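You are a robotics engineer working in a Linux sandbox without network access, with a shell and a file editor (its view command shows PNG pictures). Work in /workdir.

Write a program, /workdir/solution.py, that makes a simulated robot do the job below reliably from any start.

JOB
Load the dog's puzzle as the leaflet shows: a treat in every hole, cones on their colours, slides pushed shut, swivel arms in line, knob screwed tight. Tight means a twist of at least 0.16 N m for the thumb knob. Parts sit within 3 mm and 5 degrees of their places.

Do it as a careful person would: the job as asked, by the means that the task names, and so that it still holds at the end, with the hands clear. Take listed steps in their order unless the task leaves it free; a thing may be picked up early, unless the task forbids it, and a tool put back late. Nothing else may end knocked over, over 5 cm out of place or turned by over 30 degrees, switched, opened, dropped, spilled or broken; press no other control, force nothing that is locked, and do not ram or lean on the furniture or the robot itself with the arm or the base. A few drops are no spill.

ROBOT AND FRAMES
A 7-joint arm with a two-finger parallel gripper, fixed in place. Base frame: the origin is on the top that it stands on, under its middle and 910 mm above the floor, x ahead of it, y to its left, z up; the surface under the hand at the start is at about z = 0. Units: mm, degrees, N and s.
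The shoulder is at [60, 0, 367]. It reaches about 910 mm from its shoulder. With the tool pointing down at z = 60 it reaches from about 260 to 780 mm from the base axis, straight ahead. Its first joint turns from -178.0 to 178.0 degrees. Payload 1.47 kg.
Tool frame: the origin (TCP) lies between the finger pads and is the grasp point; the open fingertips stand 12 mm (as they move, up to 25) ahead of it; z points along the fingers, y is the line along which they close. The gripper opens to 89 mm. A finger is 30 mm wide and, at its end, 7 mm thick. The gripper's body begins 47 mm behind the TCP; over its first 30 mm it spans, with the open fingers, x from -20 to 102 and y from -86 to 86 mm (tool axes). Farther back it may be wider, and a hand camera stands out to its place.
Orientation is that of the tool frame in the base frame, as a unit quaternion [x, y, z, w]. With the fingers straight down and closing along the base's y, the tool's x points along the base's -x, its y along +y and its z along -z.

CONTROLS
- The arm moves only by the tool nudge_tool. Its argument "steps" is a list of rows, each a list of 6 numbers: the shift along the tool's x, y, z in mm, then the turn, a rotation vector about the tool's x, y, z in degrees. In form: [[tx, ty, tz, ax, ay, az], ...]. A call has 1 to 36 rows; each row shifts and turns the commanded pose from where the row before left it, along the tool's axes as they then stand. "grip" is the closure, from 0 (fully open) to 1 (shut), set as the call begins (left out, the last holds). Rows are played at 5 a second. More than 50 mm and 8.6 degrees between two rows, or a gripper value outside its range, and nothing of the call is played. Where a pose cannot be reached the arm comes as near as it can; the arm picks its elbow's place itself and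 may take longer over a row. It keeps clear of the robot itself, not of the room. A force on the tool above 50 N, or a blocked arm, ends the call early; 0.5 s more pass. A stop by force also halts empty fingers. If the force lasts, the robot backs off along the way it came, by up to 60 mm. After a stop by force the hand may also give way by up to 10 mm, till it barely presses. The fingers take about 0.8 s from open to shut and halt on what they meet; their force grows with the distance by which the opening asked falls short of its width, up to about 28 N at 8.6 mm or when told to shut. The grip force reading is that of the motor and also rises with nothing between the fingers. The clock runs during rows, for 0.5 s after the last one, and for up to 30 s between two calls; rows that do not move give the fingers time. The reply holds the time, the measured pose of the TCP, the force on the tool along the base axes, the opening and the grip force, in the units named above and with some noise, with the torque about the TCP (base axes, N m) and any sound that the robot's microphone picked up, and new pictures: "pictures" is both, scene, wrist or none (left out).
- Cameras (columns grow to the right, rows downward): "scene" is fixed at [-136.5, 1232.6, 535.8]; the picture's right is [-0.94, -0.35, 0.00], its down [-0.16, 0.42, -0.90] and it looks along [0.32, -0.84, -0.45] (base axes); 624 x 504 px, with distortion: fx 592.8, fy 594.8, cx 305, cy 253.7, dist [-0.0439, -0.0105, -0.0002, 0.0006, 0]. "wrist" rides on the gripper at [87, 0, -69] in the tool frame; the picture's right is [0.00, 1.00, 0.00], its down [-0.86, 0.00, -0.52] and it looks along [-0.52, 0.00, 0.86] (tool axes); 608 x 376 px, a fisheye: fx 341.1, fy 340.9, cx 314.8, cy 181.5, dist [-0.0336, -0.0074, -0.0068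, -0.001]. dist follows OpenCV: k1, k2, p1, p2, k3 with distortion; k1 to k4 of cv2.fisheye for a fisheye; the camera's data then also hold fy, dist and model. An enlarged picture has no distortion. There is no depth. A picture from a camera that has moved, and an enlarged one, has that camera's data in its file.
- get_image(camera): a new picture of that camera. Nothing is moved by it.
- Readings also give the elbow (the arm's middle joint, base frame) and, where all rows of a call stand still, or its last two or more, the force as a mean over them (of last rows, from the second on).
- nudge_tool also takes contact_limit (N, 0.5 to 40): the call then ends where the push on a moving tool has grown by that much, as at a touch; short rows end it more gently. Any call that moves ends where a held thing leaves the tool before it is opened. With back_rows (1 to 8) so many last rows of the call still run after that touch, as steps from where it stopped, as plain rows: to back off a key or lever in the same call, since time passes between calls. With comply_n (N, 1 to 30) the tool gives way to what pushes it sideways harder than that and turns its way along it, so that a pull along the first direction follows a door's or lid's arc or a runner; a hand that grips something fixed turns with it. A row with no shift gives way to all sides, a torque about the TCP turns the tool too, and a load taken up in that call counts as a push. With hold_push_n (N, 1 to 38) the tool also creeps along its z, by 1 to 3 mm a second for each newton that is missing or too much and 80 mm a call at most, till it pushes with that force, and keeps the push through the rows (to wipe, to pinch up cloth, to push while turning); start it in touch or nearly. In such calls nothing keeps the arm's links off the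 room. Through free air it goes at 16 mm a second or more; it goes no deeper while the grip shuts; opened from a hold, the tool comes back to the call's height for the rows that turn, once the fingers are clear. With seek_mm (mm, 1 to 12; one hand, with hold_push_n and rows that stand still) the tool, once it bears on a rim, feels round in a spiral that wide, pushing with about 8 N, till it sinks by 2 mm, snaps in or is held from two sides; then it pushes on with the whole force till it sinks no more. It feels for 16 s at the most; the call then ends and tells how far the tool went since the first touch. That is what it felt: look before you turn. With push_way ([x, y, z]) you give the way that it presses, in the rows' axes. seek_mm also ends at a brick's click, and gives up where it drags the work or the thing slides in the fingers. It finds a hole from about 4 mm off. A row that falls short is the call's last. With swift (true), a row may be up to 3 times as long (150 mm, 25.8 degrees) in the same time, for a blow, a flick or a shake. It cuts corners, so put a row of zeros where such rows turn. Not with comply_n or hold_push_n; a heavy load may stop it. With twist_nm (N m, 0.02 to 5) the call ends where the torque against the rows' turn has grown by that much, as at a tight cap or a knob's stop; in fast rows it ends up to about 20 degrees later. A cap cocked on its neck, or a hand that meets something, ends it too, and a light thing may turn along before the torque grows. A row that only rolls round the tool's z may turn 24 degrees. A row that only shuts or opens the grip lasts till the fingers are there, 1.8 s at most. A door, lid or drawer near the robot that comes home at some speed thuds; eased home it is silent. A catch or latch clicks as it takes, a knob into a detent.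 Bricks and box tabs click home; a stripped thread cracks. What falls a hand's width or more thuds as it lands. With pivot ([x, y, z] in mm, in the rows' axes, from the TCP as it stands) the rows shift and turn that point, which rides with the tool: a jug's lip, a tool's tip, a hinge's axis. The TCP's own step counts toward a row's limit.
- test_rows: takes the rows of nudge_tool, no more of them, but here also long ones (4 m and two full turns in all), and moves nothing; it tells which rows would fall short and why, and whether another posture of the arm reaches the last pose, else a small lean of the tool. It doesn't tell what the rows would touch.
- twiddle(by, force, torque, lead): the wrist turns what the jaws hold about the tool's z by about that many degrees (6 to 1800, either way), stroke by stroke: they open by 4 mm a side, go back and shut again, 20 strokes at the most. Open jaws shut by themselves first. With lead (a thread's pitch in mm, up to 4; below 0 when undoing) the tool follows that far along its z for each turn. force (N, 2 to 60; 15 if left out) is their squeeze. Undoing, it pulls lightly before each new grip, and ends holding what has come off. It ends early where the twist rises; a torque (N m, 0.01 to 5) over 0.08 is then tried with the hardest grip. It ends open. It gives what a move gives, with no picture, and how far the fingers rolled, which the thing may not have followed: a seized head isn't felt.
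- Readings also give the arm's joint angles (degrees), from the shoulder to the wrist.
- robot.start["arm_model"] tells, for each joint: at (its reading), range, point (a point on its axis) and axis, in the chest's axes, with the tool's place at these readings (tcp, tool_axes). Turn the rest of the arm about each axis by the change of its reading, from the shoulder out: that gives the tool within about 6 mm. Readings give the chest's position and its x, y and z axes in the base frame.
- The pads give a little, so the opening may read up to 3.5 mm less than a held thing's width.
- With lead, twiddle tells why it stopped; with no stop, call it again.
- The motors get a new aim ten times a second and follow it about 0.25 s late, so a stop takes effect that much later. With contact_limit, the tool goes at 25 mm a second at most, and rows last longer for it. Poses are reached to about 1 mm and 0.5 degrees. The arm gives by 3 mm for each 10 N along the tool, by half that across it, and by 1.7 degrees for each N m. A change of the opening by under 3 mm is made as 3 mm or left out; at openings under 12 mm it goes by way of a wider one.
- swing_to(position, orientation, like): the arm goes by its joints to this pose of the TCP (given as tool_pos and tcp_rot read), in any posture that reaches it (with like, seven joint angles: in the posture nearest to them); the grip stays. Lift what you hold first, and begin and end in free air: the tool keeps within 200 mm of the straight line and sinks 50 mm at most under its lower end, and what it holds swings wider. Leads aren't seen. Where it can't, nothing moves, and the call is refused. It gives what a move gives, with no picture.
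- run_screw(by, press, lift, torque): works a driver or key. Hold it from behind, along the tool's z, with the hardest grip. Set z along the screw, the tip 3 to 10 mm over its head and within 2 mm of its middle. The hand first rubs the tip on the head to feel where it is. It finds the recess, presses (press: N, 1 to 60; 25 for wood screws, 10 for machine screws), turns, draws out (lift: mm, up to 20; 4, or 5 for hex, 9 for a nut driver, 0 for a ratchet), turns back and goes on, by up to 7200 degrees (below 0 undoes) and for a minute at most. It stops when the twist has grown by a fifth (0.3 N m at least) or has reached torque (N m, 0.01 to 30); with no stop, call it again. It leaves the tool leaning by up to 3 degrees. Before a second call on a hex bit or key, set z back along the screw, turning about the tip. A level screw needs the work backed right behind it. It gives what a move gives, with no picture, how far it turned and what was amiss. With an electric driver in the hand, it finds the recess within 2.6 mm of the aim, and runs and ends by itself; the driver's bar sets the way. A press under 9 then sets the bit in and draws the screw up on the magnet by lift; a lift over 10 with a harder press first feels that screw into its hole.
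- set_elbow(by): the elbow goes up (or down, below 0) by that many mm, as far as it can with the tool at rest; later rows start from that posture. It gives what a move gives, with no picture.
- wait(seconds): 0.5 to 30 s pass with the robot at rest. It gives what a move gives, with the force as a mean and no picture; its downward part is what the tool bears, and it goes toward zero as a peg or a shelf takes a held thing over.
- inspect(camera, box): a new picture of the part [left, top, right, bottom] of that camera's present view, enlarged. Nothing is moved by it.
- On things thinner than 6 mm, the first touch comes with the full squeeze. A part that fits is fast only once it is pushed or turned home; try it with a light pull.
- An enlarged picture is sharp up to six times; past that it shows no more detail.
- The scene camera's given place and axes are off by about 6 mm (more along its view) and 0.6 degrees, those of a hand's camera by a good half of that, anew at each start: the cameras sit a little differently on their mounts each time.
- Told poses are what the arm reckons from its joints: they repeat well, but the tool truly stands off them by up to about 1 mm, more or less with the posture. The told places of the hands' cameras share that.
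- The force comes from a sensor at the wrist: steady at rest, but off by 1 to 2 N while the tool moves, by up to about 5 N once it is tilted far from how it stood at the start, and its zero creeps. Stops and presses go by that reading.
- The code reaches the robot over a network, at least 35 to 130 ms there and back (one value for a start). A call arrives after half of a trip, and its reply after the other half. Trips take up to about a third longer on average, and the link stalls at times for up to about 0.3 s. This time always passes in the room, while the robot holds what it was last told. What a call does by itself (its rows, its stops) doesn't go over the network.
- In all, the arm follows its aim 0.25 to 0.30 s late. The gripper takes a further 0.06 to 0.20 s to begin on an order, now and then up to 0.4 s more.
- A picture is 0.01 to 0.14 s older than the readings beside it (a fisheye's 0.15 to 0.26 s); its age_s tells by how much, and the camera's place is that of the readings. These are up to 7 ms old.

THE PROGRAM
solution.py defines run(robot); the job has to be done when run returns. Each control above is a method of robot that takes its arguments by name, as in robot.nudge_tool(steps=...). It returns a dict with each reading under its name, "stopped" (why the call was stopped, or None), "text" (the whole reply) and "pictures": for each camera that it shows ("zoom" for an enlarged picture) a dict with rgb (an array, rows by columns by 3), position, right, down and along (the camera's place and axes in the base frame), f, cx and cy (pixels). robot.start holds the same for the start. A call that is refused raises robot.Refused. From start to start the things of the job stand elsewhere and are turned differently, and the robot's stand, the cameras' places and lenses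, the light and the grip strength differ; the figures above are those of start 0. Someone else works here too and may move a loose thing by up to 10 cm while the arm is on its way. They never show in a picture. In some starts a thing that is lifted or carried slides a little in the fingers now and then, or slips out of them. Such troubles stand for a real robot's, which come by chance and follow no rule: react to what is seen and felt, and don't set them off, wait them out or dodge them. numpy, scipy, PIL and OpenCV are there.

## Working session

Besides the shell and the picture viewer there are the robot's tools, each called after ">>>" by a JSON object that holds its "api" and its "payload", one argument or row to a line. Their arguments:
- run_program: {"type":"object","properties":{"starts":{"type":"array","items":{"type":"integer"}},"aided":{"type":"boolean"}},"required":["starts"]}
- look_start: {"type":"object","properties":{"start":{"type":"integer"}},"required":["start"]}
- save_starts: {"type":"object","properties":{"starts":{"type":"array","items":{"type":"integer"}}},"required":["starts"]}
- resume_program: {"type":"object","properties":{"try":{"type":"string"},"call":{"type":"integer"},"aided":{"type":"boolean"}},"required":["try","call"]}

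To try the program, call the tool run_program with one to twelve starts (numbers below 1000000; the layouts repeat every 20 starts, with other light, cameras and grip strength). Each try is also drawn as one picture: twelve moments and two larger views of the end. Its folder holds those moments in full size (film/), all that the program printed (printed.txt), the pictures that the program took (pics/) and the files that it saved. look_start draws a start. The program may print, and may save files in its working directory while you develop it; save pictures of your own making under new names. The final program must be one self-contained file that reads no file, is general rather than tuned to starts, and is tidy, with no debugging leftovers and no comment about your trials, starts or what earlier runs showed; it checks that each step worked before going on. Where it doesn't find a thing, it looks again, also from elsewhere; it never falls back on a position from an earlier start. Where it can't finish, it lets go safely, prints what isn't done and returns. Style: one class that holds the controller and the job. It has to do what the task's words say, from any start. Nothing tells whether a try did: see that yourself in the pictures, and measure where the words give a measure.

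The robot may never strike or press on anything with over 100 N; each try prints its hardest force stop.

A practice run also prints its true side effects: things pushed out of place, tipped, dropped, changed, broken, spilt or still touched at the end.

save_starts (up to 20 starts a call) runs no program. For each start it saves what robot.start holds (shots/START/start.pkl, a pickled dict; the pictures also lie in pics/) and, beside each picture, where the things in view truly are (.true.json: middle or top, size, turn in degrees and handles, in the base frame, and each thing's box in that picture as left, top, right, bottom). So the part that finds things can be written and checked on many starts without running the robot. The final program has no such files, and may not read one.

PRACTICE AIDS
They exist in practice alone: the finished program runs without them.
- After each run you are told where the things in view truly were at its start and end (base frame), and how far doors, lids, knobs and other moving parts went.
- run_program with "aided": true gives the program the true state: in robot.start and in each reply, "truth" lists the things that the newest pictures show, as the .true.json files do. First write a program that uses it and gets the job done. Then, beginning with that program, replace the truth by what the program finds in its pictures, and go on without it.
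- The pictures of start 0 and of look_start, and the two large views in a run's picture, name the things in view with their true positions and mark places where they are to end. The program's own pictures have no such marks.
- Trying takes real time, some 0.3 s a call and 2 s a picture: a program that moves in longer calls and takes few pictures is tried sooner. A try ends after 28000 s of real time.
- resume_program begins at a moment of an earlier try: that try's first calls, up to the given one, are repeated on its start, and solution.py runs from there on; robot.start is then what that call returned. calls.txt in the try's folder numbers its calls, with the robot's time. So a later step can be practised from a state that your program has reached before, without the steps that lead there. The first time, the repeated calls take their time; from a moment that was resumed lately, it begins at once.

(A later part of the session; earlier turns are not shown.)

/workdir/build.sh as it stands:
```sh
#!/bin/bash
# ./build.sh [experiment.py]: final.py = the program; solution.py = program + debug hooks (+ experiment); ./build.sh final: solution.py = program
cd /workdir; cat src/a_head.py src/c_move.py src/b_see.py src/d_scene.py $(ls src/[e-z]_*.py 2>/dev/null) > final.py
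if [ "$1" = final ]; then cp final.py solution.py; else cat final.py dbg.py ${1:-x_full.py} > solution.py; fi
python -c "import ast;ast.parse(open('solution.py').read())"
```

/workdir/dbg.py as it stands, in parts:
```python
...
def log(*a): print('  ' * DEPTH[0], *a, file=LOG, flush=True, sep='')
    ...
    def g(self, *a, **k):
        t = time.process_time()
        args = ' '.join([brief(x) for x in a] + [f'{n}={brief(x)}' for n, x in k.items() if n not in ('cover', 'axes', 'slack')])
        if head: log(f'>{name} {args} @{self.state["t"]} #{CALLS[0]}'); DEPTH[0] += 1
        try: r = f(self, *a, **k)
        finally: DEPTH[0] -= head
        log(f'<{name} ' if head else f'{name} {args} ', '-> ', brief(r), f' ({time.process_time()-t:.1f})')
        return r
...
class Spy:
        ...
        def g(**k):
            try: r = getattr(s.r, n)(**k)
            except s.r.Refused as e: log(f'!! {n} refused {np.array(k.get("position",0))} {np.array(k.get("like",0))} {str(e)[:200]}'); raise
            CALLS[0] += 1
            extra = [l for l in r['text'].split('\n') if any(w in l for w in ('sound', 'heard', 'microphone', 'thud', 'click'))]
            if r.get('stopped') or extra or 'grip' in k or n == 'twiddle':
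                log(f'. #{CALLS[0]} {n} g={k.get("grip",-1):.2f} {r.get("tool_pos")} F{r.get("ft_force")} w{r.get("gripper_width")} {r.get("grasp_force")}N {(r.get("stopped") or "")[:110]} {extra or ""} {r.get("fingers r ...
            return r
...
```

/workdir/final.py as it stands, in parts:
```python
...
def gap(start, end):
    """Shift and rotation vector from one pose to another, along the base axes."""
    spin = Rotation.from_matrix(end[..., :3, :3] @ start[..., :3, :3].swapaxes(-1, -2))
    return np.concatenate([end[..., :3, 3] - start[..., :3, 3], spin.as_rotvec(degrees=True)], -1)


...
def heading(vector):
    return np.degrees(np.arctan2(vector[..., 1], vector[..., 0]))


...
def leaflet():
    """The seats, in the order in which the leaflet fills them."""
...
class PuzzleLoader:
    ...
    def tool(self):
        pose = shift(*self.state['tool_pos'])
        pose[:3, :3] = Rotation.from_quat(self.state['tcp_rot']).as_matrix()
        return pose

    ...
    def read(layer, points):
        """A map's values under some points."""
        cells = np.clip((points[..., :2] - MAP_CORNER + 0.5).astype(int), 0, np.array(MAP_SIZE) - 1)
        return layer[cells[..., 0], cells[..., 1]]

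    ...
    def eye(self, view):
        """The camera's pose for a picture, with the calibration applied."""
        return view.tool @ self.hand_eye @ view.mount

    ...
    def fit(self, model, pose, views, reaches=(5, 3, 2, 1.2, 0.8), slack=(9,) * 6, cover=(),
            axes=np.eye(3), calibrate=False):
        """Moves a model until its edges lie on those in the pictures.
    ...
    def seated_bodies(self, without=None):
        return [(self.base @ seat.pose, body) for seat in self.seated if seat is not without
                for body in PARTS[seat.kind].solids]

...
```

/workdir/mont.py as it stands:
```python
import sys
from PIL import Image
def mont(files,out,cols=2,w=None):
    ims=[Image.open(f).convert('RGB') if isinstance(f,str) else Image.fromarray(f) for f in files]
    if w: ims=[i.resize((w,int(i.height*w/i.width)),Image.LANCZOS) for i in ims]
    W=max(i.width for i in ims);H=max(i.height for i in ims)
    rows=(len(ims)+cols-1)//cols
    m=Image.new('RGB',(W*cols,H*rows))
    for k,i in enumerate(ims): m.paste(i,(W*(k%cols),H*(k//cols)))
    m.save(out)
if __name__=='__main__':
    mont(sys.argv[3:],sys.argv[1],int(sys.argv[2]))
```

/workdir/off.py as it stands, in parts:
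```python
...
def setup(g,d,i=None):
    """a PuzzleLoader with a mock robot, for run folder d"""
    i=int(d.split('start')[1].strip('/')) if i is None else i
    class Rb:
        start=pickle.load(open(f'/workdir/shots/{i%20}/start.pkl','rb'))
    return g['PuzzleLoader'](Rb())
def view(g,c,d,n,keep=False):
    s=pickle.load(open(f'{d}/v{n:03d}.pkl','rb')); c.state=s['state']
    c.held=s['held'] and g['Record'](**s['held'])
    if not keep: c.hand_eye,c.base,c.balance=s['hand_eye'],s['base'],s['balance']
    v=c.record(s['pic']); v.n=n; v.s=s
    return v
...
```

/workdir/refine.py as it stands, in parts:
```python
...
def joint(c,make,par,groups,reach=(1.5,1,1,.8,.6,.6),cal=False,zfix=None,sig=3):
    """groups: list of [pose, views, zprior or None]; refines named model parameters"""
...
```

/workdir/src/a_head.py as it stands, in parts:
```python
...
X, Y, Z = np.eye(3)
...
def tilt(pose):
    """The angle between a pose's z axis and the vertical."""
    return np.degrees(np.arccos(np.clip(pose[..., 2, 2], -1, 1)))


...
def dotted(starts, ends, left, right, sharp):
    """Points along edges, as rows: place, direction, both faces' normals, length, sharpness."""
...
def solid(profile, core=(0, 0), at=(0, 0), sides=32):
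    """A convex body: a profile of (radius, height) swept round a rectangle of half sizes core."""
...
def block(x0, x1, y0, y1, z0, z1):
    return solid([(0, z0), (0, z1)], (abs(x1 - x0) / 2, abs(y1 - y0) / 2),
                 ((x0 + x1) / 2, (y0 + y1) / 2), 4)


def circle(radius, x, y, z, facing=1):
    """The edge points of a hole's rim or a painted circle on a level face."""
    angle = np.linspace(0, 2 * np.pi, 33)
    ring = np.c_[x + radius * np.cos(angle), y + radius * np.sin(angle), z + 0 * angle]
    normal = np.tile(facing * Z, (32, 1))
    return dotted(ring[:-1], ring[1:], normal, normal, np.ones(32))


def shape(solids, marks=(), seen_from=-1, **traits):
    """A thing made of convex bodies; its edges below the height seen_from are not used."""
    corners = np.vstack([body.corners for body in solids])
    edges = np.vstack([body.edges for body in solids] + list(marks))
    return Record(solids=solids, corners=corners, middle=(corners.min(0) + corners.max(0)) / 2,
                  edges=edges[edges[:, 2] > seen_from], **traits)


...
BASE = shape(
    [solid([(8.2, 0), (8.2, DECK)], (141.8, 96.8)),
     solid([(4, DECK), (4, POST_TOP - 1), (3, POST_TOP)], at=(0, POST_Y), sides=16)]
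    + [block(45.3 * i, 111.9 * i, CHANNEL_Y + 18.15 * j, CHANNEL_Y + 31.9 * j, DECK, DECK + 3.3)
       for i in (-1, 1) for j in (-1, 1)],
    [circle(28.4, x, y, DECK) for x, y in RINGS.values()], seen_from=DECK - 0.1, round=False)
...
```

View /workdir/pics/a.png

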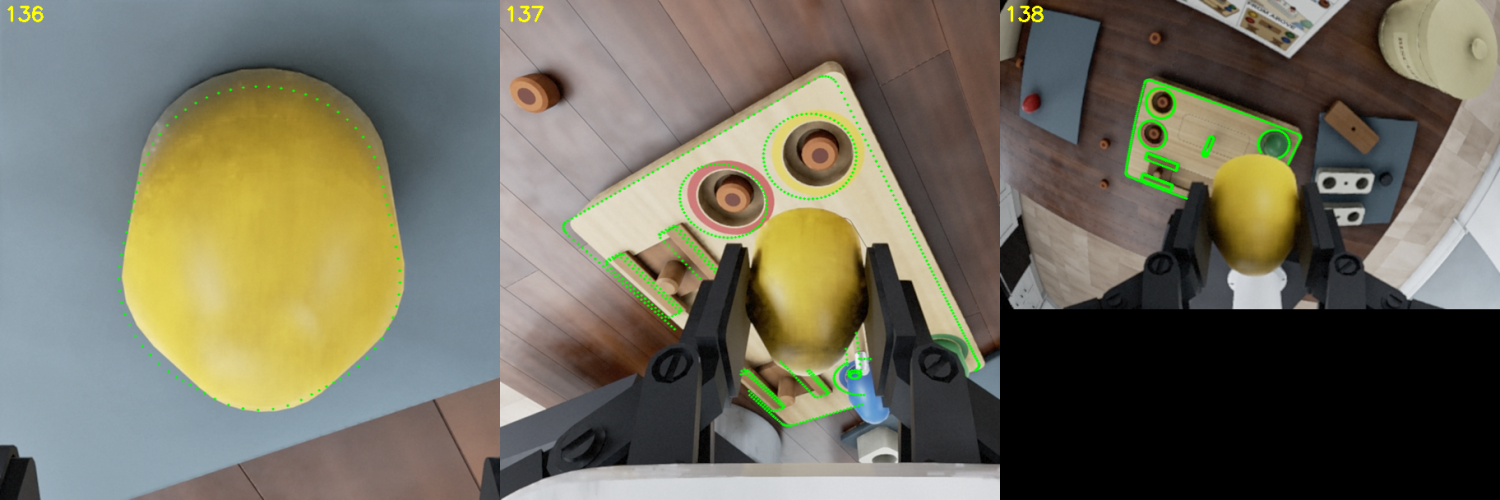

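```bash
cd /workdir; cat > t15.py <<'E'
exec(open('refine.py').read())
import re
def line(x0,x1,y,z):
    a,b=np.array([[x0,y,z]],float),np.array([[x1,y,z]],float);return dotted(a,b,Z[None],Z[None],np.ones(1))
def make(hx=141.8,hy=96.8,ya=-43,yb=-89,r1=-47.85,r2=-34.1,r3=-84.15,r4=-97.9,rx0=45.3,rx1=111.9,rz=3.3,ring=28.4,rec=22,cx=110,cy0=5,cy1=70,py=40,pt=104.2):
    return shape([solid([(8.2,0),(8.2,34)],(hx,hy)),solid([(4,34),(4,pt-1),(3,pt)],at=(0,py),sides=16)]+[block(rx0*i,rx1*i,a,b,34,34+rz) for i in(-1,1) for a,b in((r1,r2),(r3,r4))],
      [circle(r,x,y,34) for r in(ring,rec) for x in(-cx,cx) for y in(cy0,cy1)]+[line(-42,42,ya,34),line(-42,42,yb,34)],seen_from=33.9,round=False)
for d in ('runs/013_start0','runs/013_start1','runs/013_start18','runs/013_start7'):
    c=setup(G,d);N=[int(m[1]) for m in re.finditer(r'fit see_base \[v(\d+)\] 0.9',open(d+'/log.txt').read())];gr=[]
    for n in N:
        v=view(G,c,d,n)
        if len(v.s['seated'])>6: break
        p,s=c.fit(BASE,c.base,[v],(3,2,1.2,.8),slack=(5,5,2,.5,.5,3));gr.append([p,[v],None])
    print(d[5:],len(gr),'tilts',np.array([tilt(g[0]) for g in gr]).round(2),'z',np.array([g[0][2,3] for g in gr]).round(1))
    joint(c,make,dict(hy=96.8,ya=-43,yb=-89.5,r1=-47.85,r2=-34.1,r3=-84.15,r4=-97.9,rx0=45.3,rx1=111.9,rz=3.3,ring=28.4,rec=22.5,cx=110,cy0=5,cy1=70,py=40,pt=104.2),gr)
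E
python t15.py; grep "fit see_base\|fit find_base\|fit calib" runs/013_start5/log.txt | sed -n '1p;14,32p' | cut -c1-90
```

```text
cr=8.58(0.15) hx=150.43(0.06) hy=105.38(0.05) pr=3.98(0.02) py=40.09(0.05) pt=104.25(0.13) ch=1.00(0.06) l0=45.25(0.04) l1=112.09(0.06) i0=18.20(0.02) i1=31.97(0.03) lh=3.37(0.04) ro=28.47(0.02) rx=110.22(0.05) ya=5.05(0.03) yb=70.15(0.04) cy=-66.17(0.04) wr=21.70(0.02) rz=0.08(0.04) inl 0.8
[313.15 128.2    0.06] -88.55112078563323 [-4.85 -0.3   6.45 -0.4   0.2  -0.13]
013_start0 14 tilts [0.11 0.05 0.12 0.23 0.15 0.16 0.16 0.21 0.07 0.08 0.16 0.19 0.14 0.09] z [0.7 0.7 0.5 0.4 1.  0.9 1.1 1.1 0.8 0.6 1.1 1.  0.5 0.6]
hy=96.81(0.03) ya=-42.26(0.04) yb=-89.44(0.04) r1=-47.81(0.04) r2=-34.29(0.03) r3=-84.36(0.04) r4=-97.73(0.05) rx0=45.20(0.04) rx1=111.70(0.04) rz=3.56(0.03) ring=28.46(0.01) rec=22.73(0.02) cx=109.91(0.02) cy0=4.94(0.03) cy1=69.93(0.04) py=39.94(0.06) pt=104.26(0.18) inl 0.91
013_start1 20 tilts [0.16 0.14 0.15 0.16 0.15 0.25 0.1  0.08 0.14 0.06 0.11 0.08 0.09 0.17 0.18 0.16 0.17 0.15 0.18 0.15] z [1.1 1.  1.3 1.3 1.2 1.3 1.3 1.2 0.9 1.  0.7 1.  1.2 0.6 0.9 0.6 0.8 1.  0.8 0.7]
hy=96.88(0.03) ya=-42.25(0.03) yb=-89.43(0.04) r1=-47.85(0.04) r2=-34.21(0.03) r3=-84.34(0.03) r4=-97.83(0.05) rx0=45.03(0.03) rx1=111.68(0.04) rz=3.45(0.03) ring=28.44(0.01) rec=22.75(0.01) cx=109.93(0.02) cy0=4.98(0.03) cy1=69.96(0.03) py=40.05(0.04) pt=104.20(0.13) inl 0.88
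013_start18 13 tilts [0.07 0.09 0.03 0.1  0.08 0.09 0.1  0.07 0.1  0.17 0.22 0.07 0.05] z [0.5 0.4 0.9 0.  0.1 0.3 0.1 0.4 0.5 1.  0.9 0.4 0.2]
hy=96.70(0.05) ya=-42.28(0.05) yb=-89.39(0.06) r1=-48.04(0.05) r2=-34.19(0.04) r3=-84.12(0.05) r4=-97.95(0.07) rx0=45.10(0.05) rx1=111.86(0.05) rz=3.21(0.03) ring=28.43(0.02) rec=22.73(0.02) cx=109.96(0.03) cy0=4.92(0.04) cy1=69.85(0.05) py=39.90(0.06) pt=104.16(0.16) inl 0.85
013_start7 12 tilts [0.07 0.01 0.1  0.06 0.08 0.09 0.17 0.08 0.15 0.27 0.16 0.11] z [1.  0.9 0.7 1.7 1.1 1.  0.6 0.5 1.3 1.3 0.6 0.6]
hy=96.82(0.04) ya=-42.28(0.05) yb=-89.35(0.05) r1=-48.01(0.05) r2=-34.13(0.04) r3=-84.04(0.04) r4=-98.03(0.06) rx0=45.11(0.04) rx1=111.77(0.05) rz=3.21(0.04) ring=28.43(0.01) rec=22.75(0.02) cx=109.92(0.02) cy0=4.95(0.04) cy1=69.92(0.04) py=39.87(0.06) pt=104.13(0.19) inl 0.89
    fit calibrate [v11,v12,v13,v14,v15,v16,v17] 0.86 d[-0.8 -0.5  0.7 -0.1  0.1 -0.8]
      fit see_base [v76] 0.89 d[-0.5 -0.   0.8  0.1  0.   0.3]
      fit see_base [v84] 0.87 d[ 3.2  0.5 -0.3  0.  -0.  -0.4]
      fit see_base [v85] 0.91 d[-0.4 -0.1 -0.2  0.  -0.   0. ]
      fit see_base [v93] 0.93 d[-0.7 -0.5 -0.   0.1 -0.   0. ]
      fit see_base [v94] 0.91 d[-0.3  0.2  0.3  0.1 -0.   0.2]
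      fit see_base [v96] 0.92 d[ 0.2 -0.  -0.1  0.1 -0.   0. ]
    fit see_base [v99] 0.88 d[-0.4 -1.3 -0.1 -0.   0.1 -0.2]
      fit see_base [v114] 0.93 d[-1.8 -0.8 -0.2 -0.   0.   0.1]
      fit see_base [v115] 0.93 d[-0.5  0.6  0.1 -0.   0.1  0.1]
      fit see_base [v128] 0.95 d[ 0.6 -2.1  0.5 -0.   0.  -0.2]
      fit see_base [v129] 0.97 d[-0.1  0.5  0.5  0.   0.   0.1]
      fit see_base [v137] 0.42 d[ 2.4 -0.1  0.2  0.   0.  -0.2]
        fit find_base [v138,v139,v140] 0.40 d[ 1.8 -2.4  1.2 -0.   0.  -0.8]
      fit see_base [v141] 0.42 d[ 2.4 -0.3  0.4  0.   0.  -0.2]
        fit find_base [v142,v143,v144] 0.39 d[ 1.9 -2.4  1.3  0.   0.  -0.7]
      fit see_base [v145] 0.32 d[-0.2 -0.8 -2.2 -0.  -0.   0.1]
        fit find_base [v146,v147,v148] 0.39 d[ 1.4 -2.4  1.2 -0.   0.  -0.8]
      fit see_base [v149] 0.44 d[ 2.7 -0.2  0.2  0.   0.  -0.2]
        fit find_base [v150,v151,v152] 0.40 d[ 2.  -2.1  1.4  0.   0.  -0.7]
```

```bash
cd /workdir; cat > t16.py <<'E'
from off import *
exec(open('final.py').read());G=globals()
d='runs/013_start5';c=setup(G,d)
for N in ([11,12,13,14,15,16,17],[138,139,140],[137],[141],[128],[129],[84],[76]):
    V=[view(G,c,d,n) for n in N]
    if N[0]==11: v=view(G,c,d,20)
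    S=[s for s in leaflet() if s.name in V[0].s['seated']];c.seated=S;h0=c.hand_eye;b0=c.base
    p,s=c.fit(BASE,c.base,V,(10,8,5,3,2,1.5,1),slack=(30,30,2,.3,.3,10),cover=c.seated_bodies())
    print(N,round(s,2),p[:3,3],heading(p[:,0]).round(2),tilt(p).round(2),'from',b0[:3,3],'tool',V[0].tool[:3,3],heading(V[0].tool[:,0]).round(),np.array(V[0].s['state']['joint angles']))
    if len(N)>1:
        p,s=c.fit(BASE,p,V,(5,3,2,1.5,1),slack=(30,30,.5,.05,.05,10),cover=c.seated_bodies(),calibrate=True);print('  cal',round(s,2),gap(h0,c.hand_eye),gap(np.eye(4),h0))
E
python t16.py; sed -n 282,300p runs/013_start5/log.txt | cut -c1-200 | grep -v "study\|measure\|>pick"
```

```text
[11, 12, 13, 14, 15, 16, 17] 0.88 [269.3  183.45   0.71] -88.85 0.16 from [269.24 183.47   0.72] tool [292.5 207.6 199.7] -93.0 [ 39.1 -18.4   2.7 158.9   1.5  39.3 133.7]
  cal 0.88 [-0.26 -0.03  0.02 -0.08  0.06  0.9 ] [ 3.22  2.34 -5.14 -0.26 -0.01 -1.03]
[138, 139, 140] 0.89 [271.13 181.92   1.75] -88.92 0.2 from [265.94 182.76   1.81] tool [431.7 147.7 419.7] 22.0 [ 21.6 -21.9   0.1 125.4   0.   68.6  -0.1]
  cal 0.89 [-0.04 -2.29 -0.12 -0.11  0.05  0.98] [ 3.22  2.34 -5.14 -0.26 -0.01 -1.03]
[137] 0.91 [271.32 182.47   1.52] -88.82 0.12 from [265.94 182.76   1.81] tool [334.  295.1 159.9] 61.0 [ 48.1   5.   -1.  142.5   0.4  32.6 -14.4]
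[141] 0.91 [271.27 182.28   1.67] -88.82 0.13 from [265.94 182.76   1.81] tool [332.9 294.6 160.5] 61.0 [ 51.2   4.7  -4.  142.8   1.   32.4 -15. ]
[128] 0.95 [265.89 182.23   1.11] -88.79 0.19 from [265.52 184.36   0.79] tool [337.3  77.1 160.2] 16.0 [ 15.3 -15.4   0.2 165.1   0.2  30.5  -1.1]
[129] 0.97 [265.67 182.71   1.51] -88.78 0.27 from [266.07 182.3    1.34] tool [338.1  76.2  89.4] 16.0 [ 15.1   3.2   0.2 165.3   0.4  11.6  -1.5]
[84] 0.86 [269.49 186.12   1.03] -88.78 0.13 from [266.25 185.66   1.29] tool [200.6 199.4 161.2] -178.0 [  51.3  -20.7   -1.6  167.7   10.9   40.2 -140.4]
[76] 0.93 [266.74 185.4    1.57] -88.76 0.38 from [266.74 185.71   0.51] tool [205.5 104.1  74.3] 1.0 [ 30.8   0.8  -0.6 170.6  20.6  27.8   9. ]
>fill blue cone @488.8 #373
  plan {kind=blue pose=<[350.  611.3   9.4] y-4.7 t0.0> merit=2.00} blue cone -> {cost=5.06 hold=<[ 4.1  0.  39.5] y0.0 t10.0> direct=True} (0.9)
    . #382 nudge_tool g=0.44 [386.9, 607.2, 180.4] F[-1.0, 0.3, -0.2] w50.0 0.0N   
    travel failed <[351.4 615.2 107.4] y70.3 t10.0>
  <pick -> False (0.0)
  plan {kind=blue pose=<[350.4 612.    9.2] y-9.6 t0.0> merit=2.00} blue cone -> {cost=5.10 hold=<[ 4.1  0.  39.5] y0.0 t10.0> direct=True} (0.9)
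    . #391 nudge_tool g=0.44 [273.2, 611.4, 163.0] F[-0.4, -0.4, 0.3] w50.0 0.1N   
    travel failed <[353.  615.2 107.3] y50.4 t10.0>
  <pick -> False (0.0)
```

```bash
cd /workdir; cat > x_seek.py <<'E'


def run(robot):
    r=robot.wait(seconds=0.5);print(r['tool_pos'],r['tcp_rot'])
    R=Rotation.from_quat(r['tcp_rot']).as_matrix()
    r=robot.nudge_tool(steps=[[0.]*6]*5,hold_push_n=7,seek_mm=2,push_way=(-R[2]).tolist())
    print(r['text'][:900]);print([k for k in r if k not in ('text','pictures')])
    r=robot.wait(seconds=1);print(r['tool_pos'],r['ft_force'])
    robot.get_image(camera='wrist')
E
./build.sh x_seek.py
```

```text
(no output)
```

>>> {"api": "resume_program", "payload": {
  "try": "013_start1",
  "call": 299
}}

```text
start 1: the program ran to its end; ended at 423 s after 4 calls; force stops 0; side effects: dp slide1 is still touched; picture: runs/014_start1/film.png
truly, at the start (base frame, mm): dog puzzle base middle [284.0, 131.0, 52.0], turned -86.0 degrees; dog treat middle [542.0, 559.0, 8.0], turned 39.0 degrees; dog treat middle [158.0, 391.0, 8.0], turned 133.0 degrees; dog treat middle [413.0, 320.0, 8.0], turned 165.0 degrees; dog treat middle [323.0, 368.0, 8.0], turned 121.0 degrees; dog treat middle [239.0, 640.0, 18.0], turned -111.0 degrees; dog treat middle [315.0, 543.0, 18.0], turned 89.0 degrees; dog treat middle [459.0, 157.0, 8.0], turned -71.0 degrees; dog treat middle [134.0, 313.0, 8.0], turned 60.0 degrees; dog treat middle [506.0, 624.0, 8.0], turned 37.0 degrees; dog treat middle [-13.0, 329.0, 8.0], turned 165.0 degrees; red cone middle [35.0, 402.0, 25.0], turned 50.0 degrees; yellow cone middle [365.0, 613.0, 35.0], turned 25.0 degrees; green cone middle [224.0, 344.0, 25.0], turned -6.0 degrees; blue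 cone middle [78.0, 596.0, 25.0], turned -31.0 degrees; slide cover middle [114.0, -166.0, 14.0], turned -128.0 degrees
truly, at the end (base frame, mm): dog puzzle base middle [284.0, 131.0, 52.0], turned -86.0 degrees; dog treat middle [542.0, 559.0, 8.0], turned 39.0 degrees; dog treat middle [158.0, 391.0, 8.0], turned 133.0 degrees; dog treat middle [282.0, 242.0, 27.0], turned 151.0 degrees; dog treat middle [294.0, 23.0, 27.0], turned 118.0 degrees; dog treat middle [213.0, 205.0, 15.0], turned 150.0 degrees; dog treat middle [361.0, 27.0, 27.0], turned 95.0 degrees; dog treat middle [349.0, 246.0, 27.0], turned -69.0 degrees; dog treat middle [225.0, 47.0, 15.0], turned -104.0 degrees; dog treat middle [-13.0, 329.0, 8.0], turned 165.0 degrees; red cone middle [35.0, 402.0, 25.0], turned 50.0 degrees; yellow cone middle [365.0, 613.0, 35.0], turned 25.0 degrees; green cone middle [224.0, 344.0, 25.0], turned -6.0 degrees; blue cone middle [78.0, 596.0, 25.0], turned -31.0 degrees; slide cover middle [114.0, -166.0, 14.0], turned -128.0 degrees; slide cover middle [216.0, 143.0, 40.0], turned -86.0 degrees
[219.2, 143.7, 74.2] [0.953, 0.29, -0.082, 0.026]
t: 421.7
tool_pos: [219.0, 144.8, 62.4]
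tcp_rot: [0.953, 0.29, -0.08, 0.026]
ft_force: [3.9, -2.9, 6.5]
mean force: [-0.02, -0.42, 7.03]
wrist_torque: [-0.04, -0.03, -0.11]
gripper_width: 16.0
grasp_force: 18.3
joint angles: [41.4, 5.1, 1.2, 170.6, 5.0, 14.0, 3.8]
elbow: [118.0, 52.9, 653.9]
joints allow a turn about the tool's z of: [180.0, -230.0]
the tool went since the first touch: [-0.7, 1.3, -4.9]
chest position: [0.0, 0.1, 367.2]
chest axes: [[1.0, 0.0, 0.0], [0.0, 1.0, 0.0], [0.0, 0.0, 1.0]]
['stopped', 't', 'tool_pos', 'tcp_rot', 'ft_force', 'mean force', 'wrist_torque', 'gripper_width', 'grasp_force', 'joint angles', 'elbow', "joints allow a turn about the tool's z of", 'the tool went since the first touch', 'chest position', 'chest axes']
[219.0, 144.9, 62.4] [3.9, -3.1, 7.1]
```

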